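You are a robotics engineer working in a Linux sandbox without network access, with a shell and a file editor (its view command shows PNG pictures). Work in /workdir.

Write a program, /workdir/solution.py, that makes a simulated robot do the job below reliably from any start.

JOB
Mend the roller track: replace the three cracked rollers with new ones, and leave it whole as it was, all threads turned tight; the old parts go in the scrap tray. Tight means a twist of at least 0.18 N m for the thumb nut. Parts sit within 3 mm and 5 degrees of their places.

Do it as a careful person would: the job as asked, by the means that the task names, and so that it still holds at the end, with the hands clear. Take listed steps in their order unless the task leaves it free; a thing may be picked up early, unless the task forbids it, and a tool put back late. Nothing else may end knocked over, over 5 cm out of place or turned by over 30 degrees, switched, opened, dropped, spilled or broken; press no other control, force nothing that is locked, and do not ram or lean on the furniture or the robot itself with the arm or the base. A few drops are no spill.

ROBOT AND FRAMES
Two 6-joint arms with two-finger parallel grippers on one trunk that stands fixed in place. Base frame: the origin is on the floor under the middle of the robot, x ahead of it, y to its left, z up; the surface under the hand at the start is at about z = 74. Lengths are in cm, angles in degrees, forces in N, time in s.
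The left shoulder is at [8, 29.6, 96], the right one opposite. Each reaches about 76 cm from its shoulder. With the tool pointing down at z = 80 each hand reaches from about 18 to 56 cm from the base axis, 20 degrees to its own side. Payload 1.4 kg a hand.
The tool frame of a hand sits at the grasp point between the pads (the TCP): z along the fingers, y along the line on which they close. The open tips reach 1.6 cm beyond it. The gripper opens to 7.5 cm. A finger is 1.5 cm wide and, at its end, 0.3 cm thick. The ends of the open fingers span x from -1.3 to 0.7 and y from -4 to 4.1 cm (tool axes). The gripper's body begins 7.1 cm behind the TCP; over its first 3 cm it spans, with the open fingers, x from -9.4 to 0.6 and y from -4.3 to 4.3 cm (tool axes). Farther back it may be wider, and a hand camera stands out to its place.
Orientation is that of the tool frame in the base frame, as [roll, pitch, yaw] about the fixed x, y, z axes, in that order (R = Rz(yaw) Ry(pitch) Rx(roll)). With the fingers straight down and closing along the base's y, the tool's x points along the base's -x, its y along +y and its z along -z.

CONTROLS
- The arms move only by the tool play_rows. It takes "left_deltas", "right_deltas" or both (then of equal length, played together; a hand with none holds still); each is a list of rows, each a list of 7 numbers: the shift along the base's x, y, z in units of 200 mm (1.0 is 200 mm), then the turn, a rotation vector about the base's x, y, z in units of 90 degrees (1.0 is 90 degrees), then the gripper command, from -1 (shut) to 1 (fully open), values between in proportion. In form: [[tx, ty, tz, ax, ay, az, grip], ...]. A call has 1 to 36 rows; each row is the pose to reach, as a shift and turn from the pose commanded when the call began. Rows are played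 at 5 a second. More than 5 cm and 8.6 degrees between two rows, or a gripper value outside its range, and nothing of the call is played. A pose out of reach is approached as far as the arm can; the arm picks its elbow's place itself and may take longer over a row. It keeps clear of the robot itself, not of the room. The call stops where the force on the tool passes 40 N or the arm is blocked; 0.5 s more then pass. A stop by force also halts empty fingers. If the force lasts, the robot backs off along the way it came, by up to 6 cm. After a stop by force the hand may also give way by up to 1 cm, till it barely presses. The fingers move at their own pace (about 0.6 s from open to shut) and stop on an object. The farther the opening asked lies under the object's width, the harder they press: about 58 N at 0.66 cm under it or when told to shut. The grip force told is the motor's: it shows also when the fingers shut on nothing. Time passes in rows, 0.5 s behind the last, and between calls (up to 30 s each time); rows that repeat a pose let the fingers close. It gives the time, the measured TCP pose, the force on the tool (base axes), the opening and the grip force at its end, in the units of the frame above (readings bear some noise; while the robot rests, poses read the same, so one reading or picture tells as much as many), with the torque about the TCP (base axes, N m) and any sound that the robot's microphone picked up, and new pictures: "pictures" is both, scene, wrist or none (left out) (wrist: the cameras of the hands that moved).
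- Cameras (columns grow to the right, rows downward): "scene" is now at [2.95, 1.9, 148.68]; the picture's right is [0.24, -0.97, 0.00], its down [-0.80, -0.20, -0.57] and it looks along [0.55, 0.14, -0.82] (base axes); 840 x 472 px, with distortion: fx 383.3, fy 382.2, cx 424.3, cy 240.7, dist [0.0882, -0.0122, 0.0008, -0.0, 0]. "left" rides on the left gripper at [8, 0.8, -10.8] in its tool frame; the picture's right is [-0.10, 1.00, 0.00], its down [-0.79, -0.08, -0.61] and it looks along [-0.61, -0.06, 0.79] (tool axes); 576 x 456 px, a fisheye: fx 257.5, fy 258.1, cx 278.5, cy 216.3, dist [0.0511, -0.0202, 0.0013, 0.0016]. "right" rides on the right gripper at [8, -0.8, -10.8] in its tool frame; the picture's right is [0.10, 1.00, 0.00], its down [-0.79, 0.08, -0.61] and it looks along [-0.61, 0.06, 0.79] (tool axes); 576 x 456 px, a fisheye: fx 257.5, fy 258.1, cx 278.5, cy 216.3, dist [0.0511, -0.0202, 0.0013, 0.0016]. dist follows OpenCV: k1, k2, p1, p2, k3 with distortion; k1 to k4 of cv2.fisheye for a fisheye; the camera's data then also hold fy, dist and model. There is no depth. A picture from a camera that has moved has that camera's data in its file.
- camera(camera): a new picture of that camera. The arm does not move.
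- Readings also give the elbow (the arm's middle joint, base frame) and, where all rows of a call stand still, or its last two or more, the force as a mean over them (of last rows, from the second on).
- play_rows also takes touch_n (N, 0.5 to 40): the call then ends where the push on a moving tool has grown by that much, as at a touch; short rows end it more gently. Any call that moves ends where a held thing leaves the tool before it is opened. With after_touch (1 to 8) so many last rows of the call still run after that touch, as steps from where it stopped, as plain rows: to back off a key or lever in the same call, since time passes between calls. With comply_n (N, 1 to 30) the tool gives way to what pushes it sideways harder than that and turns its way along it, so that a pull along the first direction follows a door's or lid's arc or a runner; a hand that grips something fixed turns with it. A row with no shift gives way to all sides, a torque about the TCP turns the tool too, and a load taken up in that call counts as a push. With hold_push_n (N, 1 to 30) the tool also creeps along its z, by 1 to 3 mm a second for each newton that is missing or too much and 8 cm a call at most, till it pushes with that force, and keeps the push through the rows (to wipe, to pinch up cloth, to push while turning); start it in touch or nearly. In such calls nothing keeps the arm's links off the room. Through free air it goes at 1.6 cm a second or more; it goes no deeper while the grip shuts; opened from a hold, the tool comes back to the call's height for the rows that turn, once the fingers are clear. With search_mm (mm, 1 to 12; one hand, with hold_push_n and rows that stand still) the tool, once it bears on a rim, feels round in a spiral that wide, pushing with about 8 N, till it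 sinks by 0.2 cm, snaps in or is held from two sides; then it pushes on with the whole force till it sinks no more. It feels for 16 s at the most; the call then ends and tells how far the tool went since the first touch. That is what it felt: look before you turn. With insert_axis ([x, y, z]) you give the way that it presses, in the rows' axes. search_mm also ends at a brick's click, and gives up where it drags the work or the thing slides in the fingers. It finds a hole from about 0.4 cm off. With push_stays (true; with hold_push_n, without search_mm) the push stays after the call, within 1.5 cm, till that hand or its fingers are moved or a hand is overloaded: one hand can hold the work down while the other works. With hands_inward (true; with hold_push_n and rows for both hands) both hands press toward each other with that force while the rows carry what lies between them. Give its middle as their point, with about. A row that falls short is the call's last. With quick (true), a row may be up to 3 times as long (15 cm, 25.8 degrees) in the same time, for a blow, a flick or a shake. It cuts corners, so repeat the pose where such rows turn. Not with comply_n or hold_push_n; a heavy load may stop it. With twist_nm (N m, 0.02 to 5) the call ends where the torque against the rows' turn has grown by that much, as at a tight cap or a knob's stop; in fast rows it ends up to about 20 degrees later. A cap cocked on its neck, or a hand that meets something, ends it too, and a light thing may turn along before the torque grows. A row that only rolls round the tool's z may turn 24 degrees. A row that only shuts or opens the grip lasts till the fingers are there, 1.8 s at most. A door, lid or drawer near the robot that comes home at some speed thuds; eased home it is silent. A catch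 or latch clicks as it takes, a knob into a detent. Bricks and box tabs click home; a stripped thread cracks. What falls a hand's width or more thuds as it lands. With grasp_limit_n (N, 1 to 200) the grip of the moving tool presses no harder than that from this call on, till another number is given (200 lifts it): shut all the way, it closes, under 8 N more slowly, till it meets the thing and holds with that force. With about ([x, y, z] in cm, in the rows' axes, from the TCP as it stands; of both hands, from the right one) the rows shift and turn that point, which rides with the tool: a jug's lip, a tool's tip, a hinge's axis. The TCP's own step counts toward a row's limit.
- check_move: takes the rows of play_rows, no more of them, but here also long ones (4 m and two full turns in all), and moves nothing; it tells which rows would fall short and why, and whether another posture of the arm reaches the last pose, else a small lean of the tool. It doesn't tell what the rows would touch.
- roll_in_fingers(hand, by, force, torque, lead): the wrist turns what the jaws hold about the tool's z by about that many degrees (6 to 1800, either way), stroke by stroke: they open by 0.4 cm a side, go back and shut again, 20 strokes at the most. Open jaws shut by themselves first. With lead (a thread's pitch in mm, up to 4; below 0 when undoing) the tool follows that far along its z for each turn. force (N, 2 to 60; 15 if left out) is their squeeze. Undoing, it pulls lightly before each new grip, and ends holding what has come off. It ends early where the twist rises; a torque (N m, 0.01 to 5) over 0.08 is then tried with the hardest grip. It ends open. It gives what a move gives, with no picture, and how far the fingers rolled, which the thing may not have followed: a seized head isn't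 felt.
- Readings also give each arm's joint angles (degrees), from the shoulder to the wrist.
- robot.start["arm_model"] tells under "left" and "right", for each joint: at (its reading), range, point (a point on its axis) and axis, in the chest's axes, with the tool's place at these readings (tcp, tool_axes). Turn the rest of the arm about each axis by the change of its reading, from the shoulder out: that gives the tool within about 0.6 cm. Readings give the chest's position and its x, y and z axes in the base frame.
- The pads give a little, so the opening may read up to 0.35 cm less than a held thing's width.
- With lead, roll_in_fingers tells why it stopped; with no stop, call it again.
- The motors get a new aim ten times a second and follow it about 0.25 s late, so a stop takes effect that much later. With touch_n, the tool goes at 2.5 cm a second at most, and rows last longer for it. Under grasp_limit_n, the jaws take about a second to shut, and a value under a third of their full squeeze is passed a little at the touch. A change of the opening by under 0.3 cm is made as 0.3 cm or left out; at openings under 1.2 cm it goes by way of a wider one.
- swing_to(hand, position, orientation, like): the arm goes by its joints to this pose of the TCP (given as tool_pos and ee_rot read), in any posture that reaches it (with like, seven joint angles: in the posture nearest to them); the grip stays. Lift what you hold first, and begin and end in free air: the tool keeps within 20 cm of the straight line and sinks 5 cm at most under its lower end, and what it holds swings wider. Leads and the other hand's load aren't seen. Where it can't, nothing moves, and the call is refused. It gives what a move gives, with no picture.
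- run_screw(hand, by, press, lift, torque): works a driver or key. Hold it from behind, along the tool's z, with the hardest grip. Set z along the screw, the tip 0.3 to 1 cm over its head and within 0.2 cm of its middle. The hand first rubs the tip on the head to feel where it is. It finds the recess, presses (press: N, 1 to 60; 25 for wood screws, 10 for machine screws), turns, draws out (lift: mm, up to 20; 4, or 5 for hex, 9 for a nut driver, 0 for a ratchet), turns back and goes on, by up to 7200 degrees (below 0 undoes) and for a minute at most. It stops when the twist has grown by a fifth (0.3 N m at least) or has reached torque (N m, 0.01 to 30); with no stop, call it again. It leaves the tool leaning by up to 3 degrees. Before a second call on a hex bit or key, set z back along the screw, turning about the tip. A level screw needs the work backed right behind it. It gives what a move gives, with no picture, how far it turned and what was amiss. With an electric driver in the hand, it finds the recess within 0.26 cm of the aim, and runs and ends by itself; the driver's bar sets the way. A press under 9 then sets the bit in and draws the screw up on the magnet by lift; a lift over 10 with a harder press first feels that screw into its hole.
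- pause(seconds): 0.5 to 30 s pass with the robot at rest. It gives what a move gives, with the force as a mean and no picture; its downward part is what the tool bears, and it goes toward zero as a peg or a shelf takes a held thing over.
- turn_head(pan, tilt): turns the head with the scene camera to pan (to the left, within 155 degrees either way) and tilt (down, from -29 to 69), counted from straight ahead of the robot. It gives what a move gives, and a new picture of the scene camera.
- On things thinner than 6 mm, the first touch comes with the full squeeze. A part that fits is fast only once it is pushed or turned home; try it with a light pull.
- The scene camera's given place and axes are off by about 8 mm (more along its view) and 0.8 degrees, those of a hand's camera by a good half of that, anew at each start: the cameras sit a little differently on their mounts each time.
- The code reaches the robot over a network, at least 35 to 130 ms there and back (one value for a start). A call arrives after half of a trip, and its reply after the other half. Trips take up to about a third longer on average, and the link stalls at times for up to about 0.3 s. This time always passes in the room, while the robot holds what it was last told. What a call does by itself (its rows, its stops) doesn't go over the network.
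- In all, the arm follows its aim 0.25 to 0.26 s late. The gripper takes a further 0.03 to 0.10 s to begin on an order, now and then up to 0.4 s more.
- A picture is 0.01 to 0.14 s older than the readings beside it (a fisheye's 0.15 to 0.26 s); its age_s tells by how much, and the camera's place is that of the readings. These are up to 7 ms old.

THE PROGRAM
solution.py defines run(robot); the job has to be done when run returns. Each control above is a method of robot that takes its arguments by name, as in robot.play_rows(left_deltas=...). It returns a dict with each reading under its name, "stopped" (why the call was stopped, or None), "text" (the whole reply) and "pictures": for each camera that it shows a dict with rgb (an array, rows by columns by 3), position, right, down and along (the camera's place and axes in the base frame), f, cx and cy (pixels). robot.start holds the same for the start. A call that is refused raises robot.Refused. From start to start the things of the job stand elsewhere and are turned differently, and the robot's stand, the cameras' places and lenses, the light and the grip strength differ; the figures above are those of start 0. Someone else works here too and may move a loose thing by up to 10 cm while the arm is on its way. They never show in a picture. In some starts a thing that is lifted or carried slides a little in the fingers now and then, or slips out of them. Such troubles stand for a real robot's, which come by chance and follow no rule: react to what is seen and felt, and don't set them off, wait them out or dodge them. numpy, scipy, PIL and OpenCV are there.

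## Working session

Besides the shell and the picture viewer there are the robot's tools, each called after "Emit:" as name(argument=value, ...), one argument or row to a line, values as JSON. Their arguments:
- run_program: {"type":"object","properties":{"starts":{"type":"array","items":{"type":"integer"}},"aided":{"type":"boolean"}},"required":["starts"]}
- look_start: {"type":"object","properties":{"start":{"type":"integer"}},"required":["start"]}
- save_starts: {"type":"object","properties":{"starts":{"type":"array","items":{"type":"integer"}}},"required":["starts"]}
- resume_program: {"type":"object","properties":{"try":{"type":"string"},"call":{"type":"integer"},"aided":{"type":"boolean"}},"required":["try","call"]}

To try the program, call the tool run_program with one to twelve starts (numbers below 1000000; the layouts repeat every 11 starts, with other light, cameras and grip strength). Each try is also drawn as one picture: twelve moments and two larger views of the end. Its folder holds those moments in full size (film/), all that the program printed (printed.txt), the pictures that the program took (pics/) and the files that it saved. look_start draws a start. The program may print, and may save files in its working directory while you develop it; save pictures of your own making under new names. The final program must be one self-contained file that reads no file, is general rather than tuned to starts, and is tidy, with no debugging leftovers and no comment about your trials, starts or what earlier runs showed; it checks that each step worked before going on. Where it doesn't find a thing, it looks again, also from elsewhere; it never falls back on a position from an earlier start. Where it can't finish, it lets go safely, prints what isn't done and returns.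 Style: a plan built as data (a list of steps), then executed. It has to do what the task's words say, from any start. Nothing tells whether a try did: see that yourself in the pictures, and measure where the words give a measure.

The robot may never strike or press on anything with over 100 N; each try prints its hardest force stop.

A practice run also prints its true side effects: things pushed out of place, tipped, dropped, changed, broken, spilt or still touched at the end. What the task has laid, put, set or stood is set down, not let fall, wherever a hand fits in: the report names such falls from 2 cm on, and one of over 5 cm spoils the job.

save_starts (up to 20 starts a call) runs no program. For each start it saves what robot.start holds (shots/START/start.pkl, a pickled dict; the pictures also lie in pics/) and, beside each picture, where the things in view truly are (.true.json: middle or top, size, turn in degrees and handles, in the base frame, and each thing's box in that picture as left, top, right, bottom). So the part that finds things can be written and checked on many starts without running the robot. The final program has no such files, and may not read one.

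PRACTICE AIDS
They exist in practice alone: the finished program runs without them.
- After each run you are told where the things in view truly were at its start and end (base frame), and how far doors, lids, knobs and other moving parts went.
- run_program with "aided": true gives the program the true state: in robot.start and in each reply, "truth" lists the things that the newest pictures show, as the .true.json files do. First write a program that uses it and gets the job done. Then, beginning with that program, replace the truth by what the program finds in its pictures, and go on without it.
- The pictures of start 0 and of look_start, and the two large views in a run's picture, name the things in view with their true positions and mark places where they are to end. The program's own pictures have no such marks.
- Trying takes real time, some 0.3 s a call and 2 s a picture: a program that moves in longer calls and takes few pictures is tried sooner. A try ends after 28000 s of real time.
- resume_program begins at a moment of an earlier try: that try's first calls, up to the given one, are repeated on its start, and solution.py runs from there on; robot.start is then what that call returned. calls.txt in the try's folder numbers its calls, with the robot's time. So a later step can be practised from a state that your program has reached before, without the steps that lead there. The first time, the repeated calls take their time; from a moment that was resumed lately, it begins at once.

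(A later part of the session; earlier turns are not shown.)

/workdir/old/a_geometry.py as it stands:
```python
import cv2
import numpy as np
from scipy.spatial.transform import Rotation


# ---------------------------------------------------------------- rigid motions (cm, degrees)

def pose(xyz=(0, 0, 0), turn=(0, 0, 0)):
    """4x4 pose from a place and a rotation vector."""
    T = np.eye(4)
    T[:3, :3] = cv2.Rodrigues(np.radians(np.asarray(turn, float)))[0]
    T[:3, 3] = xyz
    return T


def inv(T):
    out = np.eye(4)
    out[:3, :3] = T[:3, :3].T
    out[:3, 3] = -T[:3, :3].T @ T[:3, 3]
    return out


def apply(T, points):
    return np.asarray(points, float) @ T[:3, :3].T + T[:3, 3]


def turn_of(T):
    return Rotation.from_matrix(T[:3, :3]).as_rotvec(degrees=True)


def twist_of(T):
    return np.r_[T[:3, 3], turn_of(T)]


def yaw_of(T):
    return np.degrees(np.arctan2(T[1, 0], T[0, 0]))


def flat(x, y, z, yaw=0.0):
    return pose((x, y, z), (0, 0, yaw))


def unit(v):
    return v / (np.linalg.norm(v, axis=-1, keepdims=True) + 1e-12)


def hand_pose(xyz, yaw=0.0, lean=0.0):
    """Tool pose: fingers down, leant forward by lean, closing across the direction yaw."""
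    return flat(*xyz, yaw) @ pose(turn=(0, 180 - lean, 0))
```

```bash
cd /workdir; cat src/a_geometry.py src/b_vision.py
```

```text
import cv2
import numpy as np
from scipy.optimize import least_squares
from scipy.spatial.transform import Rotation


# ---------------------------------------------------------------- rigid motions (cm, degrees)

def pose(xyz=(0, 0, 0), turn=(0, 0, 0)):
    """4x4 pose from a place and a rotation vector."""
    T = np.eye(4)
    T[:3, :3] = cv2.Rodrigues(np.radians(np.asarray(turn, float)))[0]
    T[:3, 3] = xyz
    return T


def inv(T):
    out = np.eye(4)
    out[:3, :3] = T[:3, :3].T
    out[:3, 3] = -T[:3, :3].T @ T[:3, 3]
    return out


def apply(T, points):
    return np.asarray(points, float) @ T[:3, :3].T + T[:3, 3]


def turn_of(T):
    return Rotation.from_matrix(T[:3, :3]).as_rotvec(degrees=True)


def twist_of(T):
    return np.r_[T[:3, 3], turn_of(T)]


def yaw_of(T):
    return np.degrees(np.arctan2(T[1, 0], T[0, 0]))


def flat(x, y, z, yaw=0.0):
    return pose((x, y, z), (0, 0, yaw))


def levelled(T, z=None):
    return flat(T[0, 3], T[1, 3], T[2, 3] if z is None else z, yaw_of(T))


def step_between(A, B):
    """Shift and turn, along the axes in which both are given, that take pose A to pose B."""
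    return np.r_[B[:3, 3] - A[:3, 3], turn_of(B @ inv(A))]


def stepped(T, step):
    out = pose(turn=step[3:]) @ T
    out[:3, 3] = T[:3, 3] + step[:3]
    return out


def raised(T, by):
    return pose((0, 0, by)) @ T


def unit(v):
    return v / (np.linalg.norm(v, axis=-1, keepdims=True) + 1e-12)


def hand_pose(xyz, yaw=0.0, lean=0.0):
    """Tool pose: fingers down, leant forward by lean, closing across the direction yaw."""
    return flat(*xyz, yaw) @ pose(turn=(0, 180 - lean, 0))


# ---------------------------------------------------------------- pictures

class View:
    """One picture with its lens, its colour measures and the pixels that may be used."""

    def __init__(self, picture):
        self.lens = picture
        self.place = np.eye(4)
        self.place[:3, :3] = Rotation.from_matrix(
            np.c_[picture["right"], picture["down"], picture["along"]]).as_matrix()
        self.place[:3, 3] = picture["position"]
        self.fisheye = picture.get("model") == "fisheye"
        rgb = picture["rgb"].astype(np.float32)
        lit = cv2.blur(rgb.sum(2), (9, 9)) > 24
        self.rgb = cv2.GaussianBlur(rgb * np.float32(70 / rgb[lit].mean()), (0, 0), 0.7)
        r, g, b = cv2.split(self.rgb)
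        self.sharp = {"yellow": (r + g) / 2 - b, "blue": b - (r + g) / 2, "red": r - g,
                      "pale": r + b - g, "dark": -(r + g + b) / 3, "black": -45 * np.log(r + g + b + 15)}
        r, g, b = cv2.split(cv2.GaussianBlur(self.rgb, (0, 0), 1.0))
        total = r + g + b + 30
        self.tint = {"yellow": np.clip(((np.minimum(r, 1.1 * g) - b) / total - 0.08) / 0.12, 0, 1),
                     "blue": np.clip(((b - np.maximum(r, 0.9 * g)) / total - 0.07) / 0.1, 0, 1),
                     "red": np.clip(((r - np.maximum(1.5 * g, b)) / total - 0.02) / 0.1, 0, 1)}
        self.free = np.ones(rgb.shape[:2], np.uint8)
        if self.fisheye:
            v, u = np.indices(self.free.shape)
            self.free[np.hypot(u - picture["cx"], v - picture["cy"]) > 1.08 * picture["f"]] = 0

    def project(self, points):
        X, k = apply(inv(self.place), points), self.lens["dist"]
        x, y, z = X[..., 0], X[..., 1], X[..., 2]
        if self.fisheye:
            r = np.hypot(x, y) + 1e-9
            t = np.arctan2(r, z)
            t2 = t * t
            s = t * (1 + t2 * (k[0] + t2 * (k[1] + t2 * (k[2] + t2 * k[3])))) / r
            x, y = s * x, s * y
        else:
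            x, y = x / np.maximum(z, 1e-3), y / np.maximum(z, 1e-3)
            r2 = np.minimum(x * x + y * y, 3.5)
            s = 1 + r2 * (k[0] + r2 * (k[1] + r2 * k[4]))
            x, y = (s * x + 2 * k[2] * x * y + k[3] * (r2 + 2 * x * x),
                    s * y + 2 * k[3] * x * y + k[2] * (r2 + 2 * y * y))
        return np.stack([self.lens["f"] * x + self.lens["cx"],
                         self.lens.get("fy", self.lens["f"]) * y + self.lens["cy"]], -1)

    @staticmethod
    def sample(image, uv, mode=cv2.INTER_LINEAR):
        uv = np.asarray(uv, np.float32)
        if uv.size == 0:
            return np.zeros(uv.shape[:-1] + image.shape[2:], image.dtype)
        out = cv2.remap(image, uv.reshape(len(uv), -1, 2), None, mode)
        return out.reshape(uv.shape[:-1] + image.shape[2:])

    def usable(self, uv):
        return self.sample(self.free, uv, cv2.INTER_NEAREST) > 0

    def cover(self, pixels):
        """Rules out a polygon of the picture, with a small margin."""
        polygon = [np.round(pixels).astype(np.int32)]
        cv2.fillPoly(self.free, polygon, 0)
        cv2.polylines(self.free, polygon, True, 0, 4)

    def find_edges(self, uv, normal, colours, reach):
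        """Distance along each outward normal to where that colour ends, and how clear it is."""
        steps = np.arange(-reach - 1.5, reach + 1.6, 0.5)
        tangent = normal[:, ::-1] * [1, -1]
        grid = (uv[:, None, None] + steps[None, :, None, None] * normal[:, None, None]
                + np.array([-1.5, 0, 1.5])[None, None, :, None] * tangent[:, None, None])
        level = np.zeros(grid.shape[:2])
        for colour in set(colours):
            pick = colours == colour
            by_tint = reach > 3 and colour in self.tint
            image = 40 * self.tint[colour] if by_tint else self.sharp[colour]
            level[pick] = self.sample(image, grid[pick]).mean(2)
        free = self.usable(grid[:, :, 1])
        fall = np.where(free[:, :-4] & free[:, 4:], level[:, :-4] - level[:, 4:], 0)
        at = steps[2:-2]
        k = np.argmax(fall[:, 1:-1] * np.exp(-0.35 * (at[1:-1] / reach) ** 2), 1) + 1
        rows = np.arange(len(k))
        a, b, c = fall[rows, k - 1], fall[rows, k], fall[rows, k + 1]
        peak = (b >= 0.97 * np.maximum(a, c)) & (np.minimum(a, c) > 0)
        shift = np.clip(0.5 * (a - c) / np.minimum(a - 2 * b + c, -1e-6), -1, 1)
        return at[k] + 0.5 * shift, np.clip((b - 3) / 10, 0, 1) * peak


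# ---------------------------------------------------------------- shapes

class Box:
    solid = True

    def __init__(self, centre, size, colour=None, weight=1.0):
        self.centre, self.half = np.array(centre, float), np.array(size, float) / 2
        self.colour, self.weight = colour, weight

    def outline(self, eye, gap):
        """Points on the outline seen from eye, the outline's direction and the way inward."""
        eye, out = eye - self.centre, []
        for a, b, c in ((0, 1, 2), (1, 2, 0), (2, 0, 1)):
            for sb, sc in ((1, 1), (1, -1), (-1, 1), (-1, -1)):
                if (sb * eye[b] > self.half[b]) == (sc * eye[c] > self.half[c]):
                    continue
                n = max(2, int(2 * self.half[a] / (gap if self.half[a] > 2 else gap / 2)))
                row = np.zeros((n, 3, 3))
                row[:, 0, a] = np.linspace(-1, 1, n + 2)[1:-1] * self.half[a]
                row[:, 0, b], row[:, 0, c] = sb * self.half[b], sc * self.half[c]
                row[:, 0] += self.centre
                row[:, 1, a] = 1
                row[:, 2, b], row[:, 2, c] = -sb, -sc
                out.append(row)
        return np.concatenate(out) if out else np.zeros((0, 3, 3))

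    def hides(self, eye, points):
        d = points - eye
        d = np.where(np.abs(d) < 1e-9, 1e-9, d)
        a, b = (self.centre - self.half - eye) / d, (self.centre + self.half - eye) / d
        enter, leave = np.minimum(a, b).max(1), np.maximum(a, b).min(1)
        return (enter < leave) & (enter < 0.995) & (leave > 0)


class Cylinder:
    """It may end in caps of another colour. One that is not solid is a mark on another shape."""

    def __init__(self, centre, axis, radius, length, colour=None, weight=1.0, caps=0.0, solid=True):
        self.centre, self.radius, self.half = np.array(centre, float), radius, length / 2
        self.axes = np.roll(np.eye(3), -axis, 0)
        self.colour, self.weight, self.caps, self.solid = colour, weight, caps, solid

    def outline(self, eye, gap):
        e = self.axes @ (eye - self.centre)
        away, facing, out = np.hypot(e[1], e[2]), np.arctan2(e[2], e[1]), []
        spread = np.arccos(min(1.0, self.radius / away)) if self.half > 0 else 0.0

        def add(along, angle, straight):
            along, angle = np.broadcast_arrays(along, angle)
            c, s, zero = np.cos(angle), np.sin(angle), np.zeros(len(angle))
            point = np.c_[along, self.radius * c, self.radius * s]
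            way = np.c_[zero + 1, zero, zero] if straight else np.c_[zero, -s, c]
            inward = np.c_[zero, -c, -s]
            if not straight and self.half > 0:
                inward = np.c_[-np.sign(along), zero, zero]
            out.append(np.stack([point, way, inward], 1))

        if spread > 0:
            n = max(2, int(2 * self.half / gap))
            for side in (-1, 1):
                add(np.linspace(-1, 1, n + 2)[1:-1] * self.half, facing + side * spread, True)
        n = max(12, int(4 * np.pi * self.radius / gap))
        angle = (np.arange(n) + 0.5) / n * 2 * np.pi - np.pi
        for end in ((-1, 1) if self.half > 0 else (np.sign(e[0]),)):
            beyond = end * e[0] > self.half and not self.caps
            keep = np.abs(angle) > spread if beyond else np.abs(angle) < spread
            add(end * self.half, facing + angle[keep], False)
        rows = np.concatenate(out) @ self.axes
        rows[:, 0] += self.centre
        return rows

    def hides(self, eye, points):
        e, d = self.axes @ (eye - self.centre), (points - eye) @ self.axes.T
        a = d[:, 1] ** 2 + d[:, 2] ** 2 + 1e-12
        b = d[:, 1] * e[1] + d[:, 2] * e[2]
        root = b * b - a * (e[1] ** 2 + e[2] ** 2 - self.radius ** 2)
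        s = np.sqrt(np.maximum(root, 0))
        along = np.where(np.abs(d[:, 0]) < 1e-9, 1e-9, d[:, 0])
        u, v = (-self.half - self.caps - e[0]) / along, (self.half + self.caps - e[0]) / along
        enter = np.maximum((-b - s) / a, np.minimum(u, v))
        leave = np.minimum((-b + s) / a, np.maximum(u, v))
        return (root > 0) & (enter < leave) & (enter < 0.995) & (leave > 0)


class Line:
    """A fixed edge from a to b, with its colour on the side that inward points to."""

    solid = False

    def __init__(self, a, b, inward, colour, weight=1.0):
        self.a, self.b, self.inward = np.array(a, float), np.array(b, float), np.array(inward, float)
        self.colour, self.weight = colour, weight

    def outline(self, eye, gap):
        n = max(2, int(np.linalg.norm(self.b - self.a) / gap))
        points = self.a + ((np.arange(n) + 0.5) / n)[:, None] * (self.b - self.a)
        return np.stack(np.broadcast_arrays(points, unit(self.b - self.a), self.inward), 1)


# ---------------------------------------------------------------- fitting shapes to a picture

class Fit:
    """Pose of a set of shapes, found from their edges in one picture.

    guess and spread (cm and degrees along the shapes' axes) say what is known beforehand;
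    others are (shapes, pose) pairs that may stand in front.
    """

    def __init__(self, view, shapes, guess, spread, others=(), reaches=(12, 8, 5, 3, 2.5, 2),
                 gap=0.5, begin=None):
        self.view, self.shapes, self.others, self.gap = view, shapes, others, gap
        self.T = guess if begin is None else begin
        known = np.diag(np.asarray(spread, float) ** -2)
        self.info, self.share, self.count = np.zeros((6, 6)), 0.0, 0
        for reach in reaches:
            points, uv, normal, colours, weight = self.edges()
            if len(points) < 6:
                break
            offset, clear = view.find_edges(uv, normal, colours, reach)
            target = uv + offset[:, None] * normal
            for scale in (0.6, 0.35, 0.25):
                miss, slope = self.misses(points, normal, target)
                w = weight * clear / (1 + (miss / max(scale * reach, 0.6)) ** 2) ** 2
                self.info = slope.T @ (slope * w[:, None]) / (1.0 + reach / 4) ** 2
                pull = slope.T @ (w * miss) / (1.0 + reach / 4) ** 2
                step = np.linalg.solve(self.info + known, pull - known @ twist_of(inv(guess) @ self.T))
                self.T = self.T @ pose(step[:3], step[3:])
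            good = (np.abs(miss) < 1.2) & (clear > 0.15)
            self.count, self.share = int(good.sum()), float(weight @ good / weight.sum())
            self.last = uv, normal, miss, clear, colours, points
        self.covariance = np.linalg.inv(self.info + known)

    def edges(self):
        eye = (inv(self.T) @ self.view.place)[:3, 3]
        drawn = [(s, s.outline(eye, self.gap)) for s in self.shapes if s.colour]
        rows = np.concatenate([r for _, r in drawn])
        owner = np.concatenate([np.full(len(r), k) for k, (_, r) in enumerate(drawn)])
        points, way, inward = rows[:, 0], rows[:, 1], rows[:, 2]
        across = unit(np.cross(way, points - eye))
        across *= -np.sign(np.sum(across * inward, 1))[:, None]
        uv = self.view.project(apply(self.T, points))
        keep = self.view.usable(uv)
        margin = across * np.linalg.norm(points - eye, axis=1)[:, None] * 0.008
        for shapes, T in ((self.shapes, self.T), *self.others):
            to = inv(T) @ self.T
            probes = apply(to, np.vstack([points + margin, points - margin]))
            for shape in (s for s in shapes if s.solid):
                own = np.array([shapes is self.shapes and (s is shape or not s.solid) for s, _ in drawn])[owner]
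                keep &= own | ~shape.hides(apply(to, eye), probes).reshape(2, -1).any(0)
        points, uv, way, across, owner = (a[keep] for a in (points, uv, way, across, owner))
        tangent = self.view.project(apply(self.T, points + 0.05 * way)) - uv
        normal = unit(tangent)[:, ::-1] * [1, -1]
        crowded = np.clip(np.linalg.norm(tangent, axis=1) * self.gap / 0.05 / 4, 0.1, 1.5)
        outward = self.view.project(apply(self.T, points + 0.05 * across)) - uv
        normal *= np.sign(np.sum(normal * outward, 1))[:, None]
        return (points, uv, normal, np.array([s.colour for s, _ in drawn])[owner],
                np.array([s.weight for s, _ in drawn])[owner] * crowded)

    def misses(self, points, normal, target):
        uv = self.view.project(apply(self.T, points))
        moved = [self.view.project(apply(self.T @ pose(d[:3], d[3:]), points)) for d in 1e-3 * np.eye(6)]
        return (np.sum((target - uv) * normal, 1),
                np.stack([np.sum((m - uv) * normal, 1) for m in moved], 1) / 1e-3)



# ---------------------------------------------------------------- searching the whole table

class TopView:
    """The colours of a picture, laid out on a level plane over the table."""

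    CELL, CORNER, SIZE = 0.3, np.array([20.0, -34.0]), (200, 350)

    def __init__(self, view, height):
        self.height = height
        grid = np.moveaxis(np.indices(self.SIZE), 0, -1) * self.CELL + self.CORNER
        self.points = np.dstack([grid, np.full(self.SIZE, height)])
        uv = view.project(self.points)
        ahead = unit(apply(inv(view.place), self.points))[..., 2] > 0.45
        self.seen = view.usable(uv) & ahead
        self.maps = {name: view.sample(tint, uv) for name, tint in view.tint.items()}
        r, g, b = cv2.split(view.sample(cv2.GaussianBlur(view.rgb, (0, 0), 1.0), uv))
        light, green = r + g + b + 1, (2 * g - r - b) / (r + g + b + 30)
        plain = 1 - np.clip(sum(self.maps.values()), 0, 1)
        sure = self.seen & (plain > 0.9)
        sure &= green >= np.percentile(green[sure], 60) if sure.any() else False
        table_green, table_light = (np.median(a[sure]) if sure.any() else 1 for a in (green, light))
        table = np.clip(3 * green / table_green - 1.2, 0, 1) * plain
        self.maps["dark"] = np.clip(3.2 - 4 * light / table_light, 0, 1) * plain * (1 - table)
        self.maps["pale"] = np.clip(4 * light / table_light - 3, 0, 1) * plain * (1 - table)
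        self.maps["table"] = table
        self.maps = {name: (m * self.seen).astype(np.float32) for name, m in self.maps.items()}

    def score(self, pattern, yaw):
        """How well the patches (colour, x, y, length, width, weight) match, at each cell."""
        half = int(max(np.hypot(abs(p[1]) + p[3] / 2, abs(p[2]) + p[4] / 2) for p in pattern) / self.CELL)
        offsets = (np.moveaxis(np.indices((2 * half + 1,) * 2), 0, -1) - half) * self.CELL
        local = offsets @ flat(0, 0, 0, yaw)[:2, :2]
        kernels = {}
        for colour, x, y, length, width, weight in pattern:
            inside = (np.abs(local - (x, y)) <= (length / 2, width / 2)).all(2)
            kernels[colour] = kernels.get(colour, 0) + inside * weight / inside.sum()
        return sum(cv2.filter2D(self.maps[colour], -1, kernel, borderType=cv2.BORDER_CONSTANT)
                   for colour, kernel in kernels.items())

    def search(self, pattern, yaws, least=0.45, most=10):
        """Level poses at which the pattern scores at least that much, the best first."""
        scores = np.array([self.score(pattern, yaw) for yaw in yaws])
        best, found = scores.max(0), []
        while best.max() > least and len(found) < most:
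            i, j = np.unravel_index(best.argmax(), best.shape)
            x, y = self.CORNER + self.CELL * np.array([i, j])
            found.append(flat(x, y, self.height, yaws[scores[:, i, j].argmax()]))
            best[(np.abs(apply(inv(found[-1]), self.points)[..., :2]) < pattern[0][3:5]).all(2)] = 0
        return found
```

```bash
cd /workdir; cat src/c_arm.py src/d_parts.py
```

```text
# ---------------------------------------------------------------- the arm

class Trouble(Exception):
    """A step did not turn out as it should."""


class Arm:
    """A soft arm with its hand camera. Poses are those of the true fingers, not the read ones."""

    JOINTS = [0, 1, 3, 4, 5, 6]
    # A finger's outline (y from its pad): the outer edge, the tip, then the back edge.
    FINGER = np.array([(0.8, 2.6, -6.1), (0.72, 2.0, -4.16), (0.73, 1.56, -3.13), (0.71, 0.756, -1.17),
                       (0.7, 0.339, 1.2), (0.69, 0.26, 1.565), (0.68, 0.027, 1.57), (-0.36, 0.013, 1.61),
                       (-1.69, 0.014, 0.17), (-4.05, 0.17, -2.49), (-7.2, 0.3, -6.1)])
    # A shiver that dies away lets the joints come to rest in the middle of their friction.
    SHIVER = (2, -1.8, 1.5, -1.2, 0.9, -0.6, 0.3, 0, 0)
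    SHIVER_JOINTS = np.array([0.2, 0.5, -0.45, 0.25, -0.22, 0.24])
    STIFFNESS = np.array([108, 108, 68, 13.5, 13.5, 13.5])  # N m per radian
    # Corners of the gripper's body and of the camera's case.
    BULK = np.array([(x, y, z) for x, z in ((0.6, -7.1), (-4.5, -7.1), (-9.4, -7.1), (4, -10), (6, -8.6), (10.3, -11))
                     for y in (-4.3, 0, 4.3)])

    def __init__(self, robot, side):
        self.robot, self.side, self.reply = robot, side, robot.start
        self.skew = np.eye(4)
        self.aim = self.tool
        self.opening, self.view = 7.5, None
        self.mount = inv(self.tool) @ View(robot.start["pictures"][side]).place
        model, chest = robot.start["arm_model"][side], np.array(robot.start["chest position"])
        self.zero, self.limits, self.pivots, self.axes = (
            np.array(model[key])[self.JOINTS] for key in ("at", "range", "point", "axis"))
        self.pivots, self.axes = self.pivots + chest, unit(self.axes)
        self.home = pose(model["tcp"] + chest,
                         Rotation.from_matrix(np.transpose(model["tool_axes"])).as_rotvec(degrees=True))

    def reading(self, name):
        return np.array(self.reply[f"{self.side}_{name}"])

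    @property
    def tool(self):
        turn = Rotation.from_euler("xyz", self.reading("ee_rot"), degrees=True).as_rotvec(degrees=True)
        return pose(self.reading("tool_pos"), turn) @ self.skew

    @property
    def width(self):
        return float(self.reading("gripper_width"))

    def chain(self, angles):
        """The tool's pose at these joint angles, and its step for a degree of each joint."""
        T, pivots, axes = np.eye(4), [], []
        for pivot, axis, angle in zip(self.pivots, self.axes, angles - self.zero):
            pivots.append(apply(T, pivot))
            axes.append(T[:3, :3] @ axis)
            T = T @ pose(pivot) @ pose(turn=axis * angle) @ pose(-pivot)
        T = T @ self.home @ self.skew
        return T, np.hstack([np.radians(np.cross(axes, T[:3, 3] - pivots)), axes]).T

    def reaches(self, goal, bend=25):
        """Whether the pose is reached with the elbow bent so far and no joint at its end."""
        angles, weight = np.array([0, 45, 70, 50, 90, 0.0]), np.array([1, 1, 1, 0.35, 0.35, 0.35])
        for _ in range(50):
            T, slope = self.chain(angles)
            miss, slope = weight * step_between(T, goal), weight[:, None] * slope
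            if np.linalg.norm(miss) < 0.02:
                return angles[2] > bend
            change = np.linalg.solve(slope.T @ slope + 2e-4 * np.eye(6), slope.T @ miss)
            angles = np.clip(angles + change / max(1, np.abs(change).max() / 15),
                             self.limits[:, 0] + 4, self.limits[:, 1] - 4)
        return False

    def play(self, path, openings=None, may_stop=False, **options):
        """Plays one row for each pose of the path; tells whether it got to the end."""
        openings = [self.opening] * len(path) if openings is None else openings
        for k in range(0, len(path), 36):
            begin, part = self.aim @ inv(self.skew), path[k:k + 36]
            rows = [[*map(float, step_between(begin, T @ inv(self.skew)) / np.repeat([20, 90], 3)),
                     float(np.clip(opening / 3.75 - 1, -1, 1))] for T, opening in zip(part, openings[k:])]
            self.reply = self.robot.play_rows(**{f"{self.side}_deltas": rows}, **options)
            self.aim, self.opening, self.view = part[-1], openings[k + len(part) - 1], None
            if self.reply["stopped"] or "out of reach" in self.reply["text"]:
                self.aim = self.tool
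                if may_stop:
                    return False
                raise Trouble(f"the arm stopped ({self.reply['stopped'] or 'out of reach'})")
        return True

    def line(self, *goals, pace=1.0):
        """Rows from the present aim through the goals; each leg starts and ends gently."""
        path = [self.aim]
        for goal in goals:
            begin, step = path[-1], step_between(path[-1], goal)
            count = int(max(np.linalg.norm(step[:3]) / 2.4, np.linalg.norm(step[3:]) / 5.5) / pace) + 1
            for t in np.arange(1, count + 1) / count:
                path.append(stepped(begin, step * (t + t * t * (3 - 2 * t)) / 2))
        return path[1:]

    def slope(self):
        return self.chain(self.reading("joint angles")[self.JOINTS])[1]

    def shiver(self, about):
        step = self.slope() @ self.SHIVER_JOINTS
        return [stepped(about, a * step) for a in self.SHIVER]

    def bearing_down(self, T, force):
        """The aim at which the tool, held up at T, bears straight down with that force."""
        slope = self.slope()
        torques = -force * np.degrees(slope[2]) / 100
        return stepped(T, slope @ np.degrees(torques / self.STIFFNESS))

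    def move(self, *goals, pace=1.0):
        self.play(self.line(*goals, pace=pace))

    def press(self, *goals, pace=0.3):
        """Aims beyond what is touched; the joints' softness makes a light, steady force of it."""
        self.play(self.line(*goals, pace=pace) + self.shiver(goals[-1]))

    def rub(self, T):
        """Bears lightly on what holds the tool up at T and feels round for a hole."""
        aim, turns = self.bearing_down(T, 1.8), np.arange(1, 26) / 7
        spiral = np.minimum(0.2 + 0.12 * turns, 0.6) * np.exp(2j * np.pi * turns)
        self.play(self.line(aim, pace=0.2) + [pose((d.real, d.imag, 0)) @ aim for d in spiral]
                  + self.shiver(aim)[2:])

    def settle(self, *goals, pace=1.0):
        """Comes to rest in free air, and learns how far the tool hangs from its aim."""
        self.press(*goals, pace=pace)
        lag = step_between(self.aim, self.tool)
        if np.linalg.norm(lag[:3]) > 1.0 and np.linalg.norm(self.reading("force")) > 5:
            raise Trouble("the hand meets something")
        self.aim = stepped(self.aim, lag * (1.0 if np.linalg.norm(lag[:3]) > 0.3 else 0.6))

    def set_jaws(self, opening):
        self.play([self.aim] * 2, [opening] * 2)

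    def finger_outlines(self, width):
        return [(self.FINGER + (0, width / 2, 0)) * (1, sign, 1) for sign in (-1, 1)]

    def look(self):
        """The picture of the hand's camera since the last move, with the hand itself ruled out."""
        if self.view is None:
            self.view = view = View(self.robot.camera(camera=self.side)["pictures"][self.side])
            view.place = self.tool @ self.mount
            fingers = [view.project(apply(self.tool, outline)) for outline in self.finger_outlines(self.width)]
            for finger in fingers:
                view.cover(finger)
            (u0, v0), (u1, v1) = fingers[0][0], fingers[1][0]
            view.cover([(u0, v0 - 3), (u1, v1 - 3), (u1 + 70, 460), (u0 - 70, 460)])
        return self.view

    def find_mount(self):
        """Finds where the camera truly sits from the dark fingers in its picture."""
        view = View(self.robot.camera(camera=self.side)["pictures"][self.side])
        view.place = self.mount
        edges = [Line(p[k], p[k + 1], (0, -sign, 0) if k < 5 else (0, 0, -1) if k == 5 else (0, sign, 0), "dark")
                 for p, sign in zip(self.finger_outlines(self.width), (-1, 1)) for k in range(1, 9)]
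        rows = np.concatenate([edge.outline(None, 0.25) for edge in edges])
        shifts = np.stack(np.meshgrid(*[np.arange(-1.5, 1.51, 0.1)] * 3), -1).reshape(-1, 1, 3)
        inner, outer = (view.sample(view.sharp["dark"], view.project(rows[:, 0] + shifts + side * rows[:, 2]))
                        for side in (0.12, -0.12))
        begin = pose(shifts[np.clip(inner - outer, -10, 12).mean(1).argmax(), 0])
        fit = Fit(view, edges, np.eye(4), (1, 1, 1, 0.3, 0.3, 0.3), reaches=(4, 3, 2, 2), gap=0.25, begin=begin)
        if fit.share > 0.7:
            self.mount = inv(fit.T) @ self.mount
        return fit.share > 0.7

    def find_skew(self, sightings):
        """Learns how the fingers lie against their readings from (tool, seen) poses of one level thing."""
        sightings = [(tool @ inv(self.skew), inv(seen) @ tool, seen) for tool, seen in sightings]
        first = levelled(sightings[0][2])

        def misses(p):
            skew, thing = pose(p[:3], p[3:6]), first @ pose(p[6:9], p[9:])
            return np.concatenate([p[:6] / np.repeat([0.3, 4], 3), p[9:11] / 0.3] + [
                step_between(read @ skew, thing @ tool) / np.repeat([0.12, 0.3], 3) for read, tool, _ in sightings])

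        p = least_squares(misses, np.zeros(12), loss="soft_l1").x
        skew = pose(p[:3], p[3:6])
        self.aim, self.skew = self.aim @ inv(self.skew) @ skew, skew
        return first @ pose(p[6:9], p[9:])


# ---------------------------------------------------------------- the things of the job
# The track's frame: origin on the table under its middle, x along the rollers, away from the robot.

TABLE = 74.0
SLOTS = (13.0, 7.8, 2.6, -2.6, -7.8, -13.0)
RAIL, RAIL_TOP, RAIL_LENGTH = 8.7, 4.6, 32.4
AXLE_HEIGHT, AXLE_REACH = 4.0, 8.9
STUD_TOP, PITCH, THREAD_LENGTH = 7.35, 0.125, 0.78
BAR_SEAT = pose((-RAIL, 0, 5.4))
TRACK_PATTERN = [("blue", 0, 0, 13, 29, 0.8), ("yellow", RAIL, 0, 2.4, RAIL_LENGTH, 0.7),
                 ("yellow", RAIL, 0, 5, RAIL_LENGTH + 6, -0.3)]


def in_slot(slot, tip_x=AXLE_REACH, tip_z=AXLE_HEIGHT, tilt=0.0):
    """A roller's pose in the track, by the tip of its far axle and how far its near end is lifted."""
    return pose((tip_x, slot, tip_z), (0, tilt, 0)) @ pose((-AXLE_REACH, 0, 0))


def on_stud(rise, yaw):
    """The near nut's pose, that far above its seat, for a hand at that yaw."""
    return flat(-RAIL, 0, 6.95 + rise, yaw + 90)


def roller_shapes(colour, at=(0, 0, 0), weight=1.0):
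    return [Cylinder(at, 0, 1.6, 14.4, colour, weight, caps=0.3)]


def bar_shapes(x=0.0, z=0.0):
    holes = [Cylinder((x, y, z + 0.8), 2, 0.36, 0, "dark", 0.7, solid=False) for y in (-10.4, 10.4)]
    return [Box((x, 0, z), (2, RAIL_LENGTH, 1.6), "yellow")] + holes


def nut_shapes(x=0.0, z=0.0, colour=None):
    return [Cylinder((x, 0, z + 0.35), 2, 1.4, 0.8, colour), Cylinder((x, 0, z - 0.4), 2, 0.8, 0.7)]


def frame_shapes(slots_show):
    """The rails, the stud, the far bar and its nut; the near rail's notched top shows with its bar off."""
    shapes = [Box((x, 0, RAIL_TOP / 2), (2, RAIL_LENGTH, RAIL_TOP)) for x in (-RAIL, RAIL)]
    shapes += bar_shapes(RAIL, 5.4) + nut_shapes(RAIL, 6.95) + [Cylinder((-RAIL, 0, 6), 2, 0.4, 2.7)]
    ends = [-RAIL_LENGTH / 2] + [y + d for y in sorted(SLOTS) for d in (-0.67, 0.67)] + [RAIL_LENGTH / 2]
    front, back = -RAIL - 1, -RAIL + 1
    for a, b in zip(ends[::2], ends[1::2]) if slots_show else ():
        shapes += [Line((front, a, RAIL_TOP), (front, b, RAIL_TOP), (1, 0, 0), "pale"),
                   Line((front, a, RAIL_TOP), (back, a, RAIL_TOP), (0, 1, 0), "pale", 0.7),
                   Line((front, b, RAIL_TOP), (back, b, RAIL_TOP), (0, -1, 0), "pale", 0.7)]
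    return shapes


def strip_pattern(colour, length, width, margin=1.5):
    outer = (length + 2 * margin, width + 2 * margin)
    return [(colour, 0, 0, length, width, 1.0 + length * width / np.prod(outer)), (colour, 0, 0, *outer, -1.0)]


class Part:
    """A loose thing: seat is its pose in the track while it is fitted there, T its last known
    pose in the room, in_hand its pose in the tool while it is held. Each kind also tells:

    size     its length, width and height
    turns    the turns about its z that leave it the same
    lies     the heights and slopes at which it may come to lie
    spread   how far it may be from where it is expected, lying; slide: the same in the fingers
    grips    poses of the hand on it, the proper one first; width: the opening on it
    leeway   how far it may have slid from the proper grip and still be fitted
    """

    turns = (0, 180)

    def __init__(self, seat=None, T=None):
        self.seat, self.T, self.in_hand, self.aside = seat, T, None, False

    def corners(self):
        return (np.indices((2, 2, 2)).reshape(3, -1).T - 0.5) * self.size


class Roller(Part):
    size, width = (2 * AXLE_REACH, 3.2, 3.2), 3.2
    lies = ((2.0, 0), (4.0, 0), (4.0, 17), (5.0, -17), (6.8, 0))
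    spread, slide = (1.5, 1.5, 1.0, 0.01, 5, 4), (0.5, 0.1, 0.4, 0.1, 4, 1)
    leeway = (1.2, 1, 0.6, 15, 8, 5)
    near_end = [Cylinder((-8.85, 0, 0), 0, 0.4, 0, "pale", 0.5, solid=False),
                Cylinder((-7.35, 0, 0), 0, 1.575, 0.3, "dark", solid=False)]

    def __init__(self, colour, seat=None, T=None):
        super().__init__(seat, T)
        self.colour, self.cracked = colour, colour == "pale"
        self.name = "cracked roller" if self.cracked else "sound roller"
        self.shapes = roller_shapes(colour) + self.near_end
        self.pattern = strip_pattern(colour, 14.4, 3.2, 1.2)
        # Fingertips that reached lower on a new roller would pinch the ridges of its rest.
        depth = 0.7 if self.cracked else 1.05
        self.grips = (hand_pose((-4, 0, depth), 0, 38), hand_pose((0, 0, depth)))

    def fitted_shapes(self):
        return roller_shapes(self.colour, self.seat[:3, 3], 0.3 if self.cracked else 0.6)


class Bar(Part):
    name, size, width = "guide bar", (2, RAIL_LENGTH, 1.6), 2.0
    lies = ((0.8, 0), (5.4, 0), (7.5, 0))
    spread, slide = (1.5, 1.5, 0.7, 3, 0.7, 4), (0.05, 0.5, 0.3, 3, 0.5, 1)
    leeway = (1, 2.5, 0.7, 10, 5, 5)
    shapes = bar_shapes() + [Cylinder((0, 0, 0.8), 2, 0.47, 0, "dark", 2.0, solid=False)]
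    pattern = strip_pattern("yellow", 2.4, RAIL_LENGTH)
    grips = (hand_pose((0, 0, 1.35), -90),)

    def fitted_shapes(self):
        return bar_shapes(*self.seat[[0, 2], 3])


class Nut(Part):
    name, size, width = "thumb nut", (2.9, 2.9, 1.5), 2.85
    turns = (0, 45, 90, 135, -45)
    lies = ((0.75, 0), (5.5, 0), (6.95, 0), (7.8, 0))
    spread, slide = (1.5, 1.5, 0.05, 0.1, 0.1, 0.01), (0.2, 0.3, 0.01, 0.03, 0.03, 0.01)
    leeway = (0.6, 0.6, 0.6, 5, 5, 5)
    shapes = nut_shapes(colour="black") + [Cylinder((0, 0, 0.75), 2, 0.39, 0, "black", 3.0, solid=False)]
    pattern = strip_pattern("dark", 2.5, 2.5)
    grips = (hand_pose((0, 0, 1.35), -90),)

    def fitted_shapes(self):
        return nut_shapes(*self.seat[[0, 2], 3])


class Tray(Part):
    name, size, width = "scrap tray", (22.3, 13.8, 4), 3.2
    lies = ((2.0, 0),)
    spread = (1.5, 1.5, 0.7, 0.7, 0.7, 4)
    shapes = [Box((0, 0, 0), size, "red")]
    pattern = strip_pattern("red", 22.5, 14)
    # It is never gripped: these are the poses of a hand that holds a roller in it.
    grips = tuple(pose((-0.5, 0, 0), (roll, 0, 0)) @ hand_pose((-4, 0, 0.7), 0, 38) for roll in (-20, -32))
```

```bash
cd /workdir; cat src/e_bench.py src/f_hands.py
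```

```text
# ---------------------------------------------------------------- where things are

ASIDE = hand_pose((27, 45, 99))
CARRY, CLEAR = TABLE + 11.5, TABLE + 9.0  # least heights of the tool and of its load on their way
WIDE = (25, 20, 15, 10, 6, 4, 3, 2.5, 2)
NUDGES = [(0, 0, 0), (1, 0, 0), (-1, 0, 0), (0, 1, 0), (0, -1, 0)]


class Bench:
    """Keeps the places of the track and of the parts up to date from the pictures."""

    def __init__(self, robot):
        self.robot, self.arm = robot, Arm(robot, "left")
        self.track = self.ground = self.held = None
        self.nut, self.bar, self.tray = Nut(on_stud(0, 0)), Bar(BAR_SEAT), Tray()
        self.rollers = [Roller("blue", in_slot(slot)) for slot in SLOTS]
        self.scene_fix = np.eye(4)

    def roller_in(self, slot):
        return next((r for r in self.rollers if r.seat is not None and r.seat[1, 3] == slot), None)

    def place_of(self, part):
        if part is self.held:
            return self.arm.tool @ part.in_hand
        return part.T if part.seat is None else self.track @ part.seat

    def held_in_track(self):
        return inv(self.track) @ self.place_of(self.held)

    def unseat(self, part):
        part.T, part.seat = self.place_of(part), None

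    def track_shapes(self, without=None):
        fitted = [p for p in (self.nut, self.bar, *self.rollers) if p.seat is not None and p is not without]
        return sum((part.fitted_shapes() for part in fitted), frame_shapes(self.bar.seat is None))

    def load(self):
        return [(self.held.shapes, self.place_of(self.held))] if self.held else []

    def in_tray(self, T):
        if self.tray.T is None:
            return False
        return bool((np.abs((inv(self.tray.T) @ T)[:3, 3]) < (6, 6, 3.5)).all())

    # ------------------------------------------------------------ the track

    def scene(self):
        view = View(self.robot.camera(camera="scene")["pictures"]["scene"])
        view.place = self.scene_fix @ view.place
        return view

    def fit_track(self, view):
        return Fit(view, self.track_shapes(), levelled(self.track, TABLE), (1.5, 1.5, 0.3, 0.5, 0.5, 4),
                   self.load(), begin=self.track)

    def catch_track(self, view, guesses):
        """Like fit_track, for guesses that may be some centimetres off."""
        return max((Fit(view, self.track_shapes(), guess, (3, 3, 1.5, 5, 5, 8), self.load(), WIDE,
                        begin=guess @ pose(1.8 * np.array(nudge)))
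                    for guess in (levelled(T, TABLE) for T in guesses) for nudge in NUDGES),
                   key=lambda fit: fit.count)

    def observe(self):
        """Looks at what the hand holds, and at the track."""
        view = self.arm.look()
        self.see_held()
        fit = self.fit_track(view)
        if fit.share < 0.6:
            fit = max(fit, self.catch_track(view, [self.track]), key=lambda fit: fit.share)
        if fit.share < 0.45:
            raise Trouble("the track is not where it was")
        self.track = fit.T

    def sits_well(self, part):
        """Whether the last picture shows a fitted part in its seat."""
        seat = self.track @ part.seat
        fit = Fit(self.arm.look(), part.shapes, seat, np.minimum(part.spread, (0.5, 0.5, 0.5, 2, 2, 2)),
                  [(self.track_shapes(part), self.track)], (6, 4, 3, 2, 2))
        off = np.abs(apply(inv(seat) @ fit.T, part.corners()) - part.corners()).max()
        note("sits", part.name, part.seat[1, 3], fit.share, fit.count, off)
        return fit.share > 0.5 and off < 0.55

    # ------------------------------------------------------------ the parts

    def see_held(self):
        part = self.held
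        if part is None:
            return
        if self.arm.width < part.width - 0.7:
            raise Trouble(f"the {part.name} has slipped out")
        view, expected = self.arm.look(), self.place_of(part)
        fit = Fit(view, part.shapes, expected, part.slide, gap=0.3)
        if fit.share < 0.4:
            fit = Fit(view, part.shapes, expected, 2 * np.array(part.slide), reaches=WIDE, gap=0.3)
            fit.share -= 0.15
        if fit.share > 0.5:
            part.in_hand = inv(self.arm.tool) @ fit.T

    def match(self, part, guess, reaches, nudge=(0, 0, 0)):
        return Fit(self.arm.look(), part.shapes, guess, part.spread,
                   [(self.track_shapes(part), self.track)] + self.load(), reaches, 0.3, guess @ pose(nudge))

    def see(self, part):
        """Looks at a part that is about where it is expected, and gives its pose."""
        if part.seat is not None:
            self.observe()
            return self.place_of(part)
        fits = [self.match(part, part.T, WIDE[3:])]
        if fits[0].share < 0.7:
            fits += [self.match(part, part.T, WIDE[2:], nudge) for nudge in NUDGES]
        fit = max(fits, key=lambda fit: fit.share)
        if fit.share < 0.45:
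            raise Trouble(f"the {part.name} is not where it was")
        part.T = fit.T
        return part.T

    def is_another(self, part, T, view):
        """Whether what is seen at T is a like thing that is known to be there, or is off the table."""
        if not (22 < T[0, 3] < 64 and -30 < T[1, 3] < 64 and -1.5 < T[2, 3] - TABLE < 10.5):
            return True
        if self.track is None:
            return False
        twins = [self.place_of(r)[:3, 3] for r in self.rollers
                 if r.seat is not None and r is not part and r.name == part.name]
        twins += [apply(self.track, (RAIL, 0, z)) for kind, z in ((self.bar, 5.4), (self.nut, 7.3)) if part is kind]
        eye = view.place[:3, 3]
        in_line = any(np.linalg.norm(np.cross(unit(T[:3, 3] - eye), twin - eye)) < 1.4 for twin in twins)
        return in_line or (part.name == "cracked roller" and self.in_tray(T))

    def search(self, part, view, heights):
        """Level poses at which a picture shows something like the part, those near its last place first."""
        yaws = [0] if part is self.nut else np.arange(-90, 90, 3)
        found = [T for height in heights for T in TopView(view, TABLE + height).search(part.pattern, yaws)
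                 if not self.is_another(part, T, view)]
        last = self.place_of(part)
        return found if last is None else sorted(found, key=lambda T: np.linalg.norm((T - last)[:2, 3]))

    def open_seats(self, part):
        return {self.nut: [on_stud(THREAD_LENGTH, 0)], self.bar: [BAR_SEAT], self.tray: []}.get(
            part, [in_slot(slot) for slot in SLOTS if not self.roller_in(slot)])

    def note_seat(self, part):
        """Notes it if a part that was thought to be loose is in a seat of the track."""
        there = inv(self.track) @ part.T
        for seat in self.open_seats(part):
            square = part is self.nut or abs(there[0, 0]) > np.cos(np.radians(2.5))
            if square and (np.abs((there - seat)[:3, 3]) < (0.6, 0.6, 1.2 if part is self.nut else 0.4)).all():
                part.seat = seat

    def spot(self, part, guess):
        """Makes out a part in the hand's picture, at the guess or anywhere round it."""
        view = self.arm.look()
        fits = [self.match(part, guess, WIDE[3:])]
        if fits[0].share < 0.7 or self.is_another(part, fits[0].T, view):
            for height, slope in part.lies:
                places = [guess] + [self.track @ seat for seat in self.open_seats(part)]
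                for T in [levelled(T, TABLE + height) for T in places] + self.search(part, view, [height])[:3]:
                    fits.append(self.match(part, T @ pose(turn=(0, slope, 0)), WIDE[1:]))
        fits = [fit for fit in fits if fit.share > 0.55 and fit.count > 25 and not self.is_another(part, fit.T, view)]
        note("spot", part.name, [(round(f.share, 2), f.count, np.round(f.T[:3, 3], 1)) for f in fits[:1]], len(fits))
        if fits:
            part.T = max(fits, key=lambda fit: fit.share - 0.015 * np.linalg.norm((fit.T - guess)[:2, 3])).T
            self.note_seat(part)
        return bool(fits)

    # ------------------------------------------------------------ room

    def crowding(self, part, hand):
        """How many points of the open hand at that pose would be in other things than the part."""
        fingers = self.arm.finger_outlines(part.width + 1.5)
        points = apply(raised(hand, -0.2), np.vstack(fingers + [self.arm.BULK]))
        things = [(self.track_shapes(part), self.track)] + [
            (p.shapes, p.T) for p in (self.tray, self.nut, self.bar, *self.rollers)
            if p is not part and p is not self.held and p.seat is None and p.T is not None]
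        return sum(int(shape.hides(apply(inv(T), hand[:3, 3] + (0, 0, 500)), apply(inv(T), points)).sum())
                   for shapes, T in things for shape in shapes if shape.solid)

    def best_grip(self, part, T):
        """The part's pose, turned to suit, and a grip on it that is within reach and has room."""
        if part is self.nut:
            T = flat(*T[:3, 3], yaw_of(self.track))
        poses = sorted((T @ pose(turn=(0, 0, turn)) for turn in part.turns), key=lambda T: -T[0, 0])
        ways = [(T, grip) for grip in part.grips for T in poses if self.arm.reaches(T @ grip)]
        return min(ways, key=lambda way: self.crowding(part, way[0] @ way[1]), default=None)

    def free_spot(self, part):
        """A place for the part on the bare table, by choice in front of the track; it is then taken."""
        ground, yaw = self.ground, yaw_of(self.track)
        room = np.array(part.size[:2]) + (6.5 if part is self.nut else 3)
        wish = apply(self.track, {self.nut: (-15.5, 0, 0), self.bar: (-21.5, 0, 0)}.get(part, (-12, 27, 0)))
        cost = (np.linalg.norm(ground.points - wish, axis=2)
                + 300 * np.maximum(0.97 - ground.score([("table", 0, 0, *room, 1.0)], yaw), 0))
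        for cell in np.argsort(cost, axis=None)[:3000:10]:
            T = flat(*ground.points.reshape(-1, 3)[cell, :2], TABLE + part.size[2] / 2, yaw)
            if self.arm.reaches(T @ part.grips[0]) and not self.crowding(part, T @ part.grips[0]):
                taken = np.abs(apply(inv(T), ground.points)[..., :2]) < np.array(part.size[:2]) / 2 + 1.5
                ground.maps["table"][taken.all(2)] = 0
                return T
        raise Trouble(f"there is no room for the {part.name}")


# ---------------------------------------------------------------- finding, taking and setting down

class Handler(Bench):
    """Moves the hand by what the pictures show."""

    def hand_for(self, T):
        return T @ inv(self.held.in_hand)

    def aloft(self, hand):
        """That pose of the hand, lifted till it and its load clear all that stands on the table."""
        lack = CARRY - hand[2, 3]
        if self.held:
            lack = max(lack, CLEAR - apply(hand @ self.held.in_hand, self.held.corners())[:, 2].min())
        return raised(hand, max(lack, 0))

    def travel(self, goal, pace=1.0):
        """Goes straight to a near goal; to a far one up, across and down."""
        start = self.arm.aim
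        step = step_between(start, goal)
        far = np.linalg.norm(step[:2]) > 2 or np.linalg.norm(step[3:]) > 15
        ends = [self.aloft(T) for T in (start, goal) if far and self.aloft(T)[2, 3] > T[2, 3] + 0.05]
        self.arm.settle(*ends, goal, pace=pace)

    def steer(self, locate, within, looks=3):
        """Looks and corrects until the tool is at the pose that locate gives."""
        for _ in range(looks):
            goal = locate()
            miss = step_between(self.arm.tool, goal)
            if np.linalg.norm(miss[:3]) < within and np.linalg.norm(miss[3:]) < 6 * within:
                break
            self.travel(goal, 0.6)

    def bring(self, place, within=0.1):
        """Steers the held part to a place in the track."""
        def locate():
            self.observe()
            if not self.held_well(1.2):
                raise Trouble(f"the {self.held.name} has shifted in the fingers")
            return self.hand_for(self.track @ place)
        self.steer(locate, within)

    def push(self, place):
        """Presses the held part toward a place in the track, and tells where it got to."""
        self.arm.press(self.hand_for(self.track @ place), pace=0.2)
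        self.observe()
        return self.held_in_track()

    def lookouts(self):
        """Pictures of the table: from the head with the arm aside, then from the hand above it."""
        self.travel(ASIDE)
        yield self.scene()
        for x, y in ((42, 12), (42, 38), (40, -8), (50, 25), (34, 25)):
            self.travel(hand_pose((x, y, TABLE + 20), 0, 25))
            yield self.arm.look()

    def guesses(self, part):
        if self.place_of(part) is not None:
            yield self.place_of(part)
        for view in self.lookouts():
            yield from self.search(part, view, sorted({part.lies[0][0], part.lies[-1][0]}))[:3]

    def look_for(self, part):
        """Brings the hand over a part, wherever it now is; tells whether it was found."""
        if part.seat is not None:
            self.travel(self.aloft(self.place_of(part) @ part.grips[0]))
            self.observe()
            if part is self.nut or self.sits_well(part):
                return True
            self.unseat(part)
        for guess in self.guesses(part):
            way = self.best_grip(part, levelled(guess, min(guess[2, 3], TABLE + 7)))
            if way:
                self.travel(self.aloft(way[0] @ way[1]))
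                if self.spot(part, guess):
                    return True
        return False

    def find(self, part):
        if not self.look_for(part):
            raise Trouble(f"the {part.name} is not to be seen")

    def take(self, part):
        """Grips a part that has been found."""
        arm, grip = self.arm, part.grips[0]
        if part.seat is None:
            way = self.best_grip(part, part.T)
            if way is None:
                raise Trouble(f"the {part.name} is out of reach")
            part.T, grip = way
        arm.set_jaws(part.width + 1.5)
        self.steer(lambda: raised(self.see(part) @ grip, 3), 0.4)
        self.steer(lambda: self.see(part) @ grip, 0.13, 4)
        note("take", part.name, step_between(arm.tool, self.place_of(part) @ grip))
        arm.set_jaws(0)
        if abs(arm.width - part.width + 0.1) > 0.35:
            raise Trouble(f"the {part.name} is not between the fingers")
        self.hold(part)

    def hold(self, part):
        part.T = self.see(part)
        part.in_hand = inv(self.arm.tool) @ part.T
        self.held, part.seat, part.aside = part, None, False

    def held_well(self, slack=1.0):
        slid = twist_of(self.held.in_hand @ self.held.grips[0])
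        return bool((np.abs(slid) < slack * np.array(self.held.leeway)).all())

    def lift(self):
        self.arm.move(raised(self.arm.aim, 2.5), pace=0.4)
        self.see_held()

    def lift_to_fit(self):
        """Lifts the part just taken; if that shifts it in the fingers, it goes back for a new grip."""
        hand, proper = self.arm.aim, self.held_well()
        self.lift()
        name = self.held.name
        note("slid", name, twist_of(self.held.in_hand @ self.held.grips[0]))
        if not self.held_well():
            if proper:
                self.arm.press(hand)
                self.see_held()
                self.let_go()
            raise Trouble(f"the {name} has to be gripped anew")

    def let_go(self, seat=None):
        part = self.held
        part.T, part.seat, self.held = self.place_of(part), seat, None
        self.arm.set_jaws(part.width + 1.2)
        self.arm.move(raised(self.arm.aim, 4.5), pace=0.6)

    def lower(self, T):
        """Lowers the held part till it rests; tells whether it got down to T."""
        self.travel(raised(self.hand_for(T), 4))
        self.see_held()
        self.arm.press(raised(self.hand_for(T), 1.2), pace=0.5)
        if self.place_of(self.held)[2, 3] > T[2, 3] + 2.0:
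            return False
        self.arm.press(self.arm.bearing_down(self.hand_for(T), 2))
        note("lowered", self.held.name, step_between(T, self.place_of(self.held)), self.arm.reading("force"))
        return self.place_of(self.held)[2, 3] < T[2, 3] + 0.9

    def put_aside(self):
        part = self.held
        if not self.lower(self.free_spot(part)):
            self.lift()
            raise Trouble(f"something lies where the {part.name} was to go")
        self.let_go()
        self.see(part)
        part.aside = True
```

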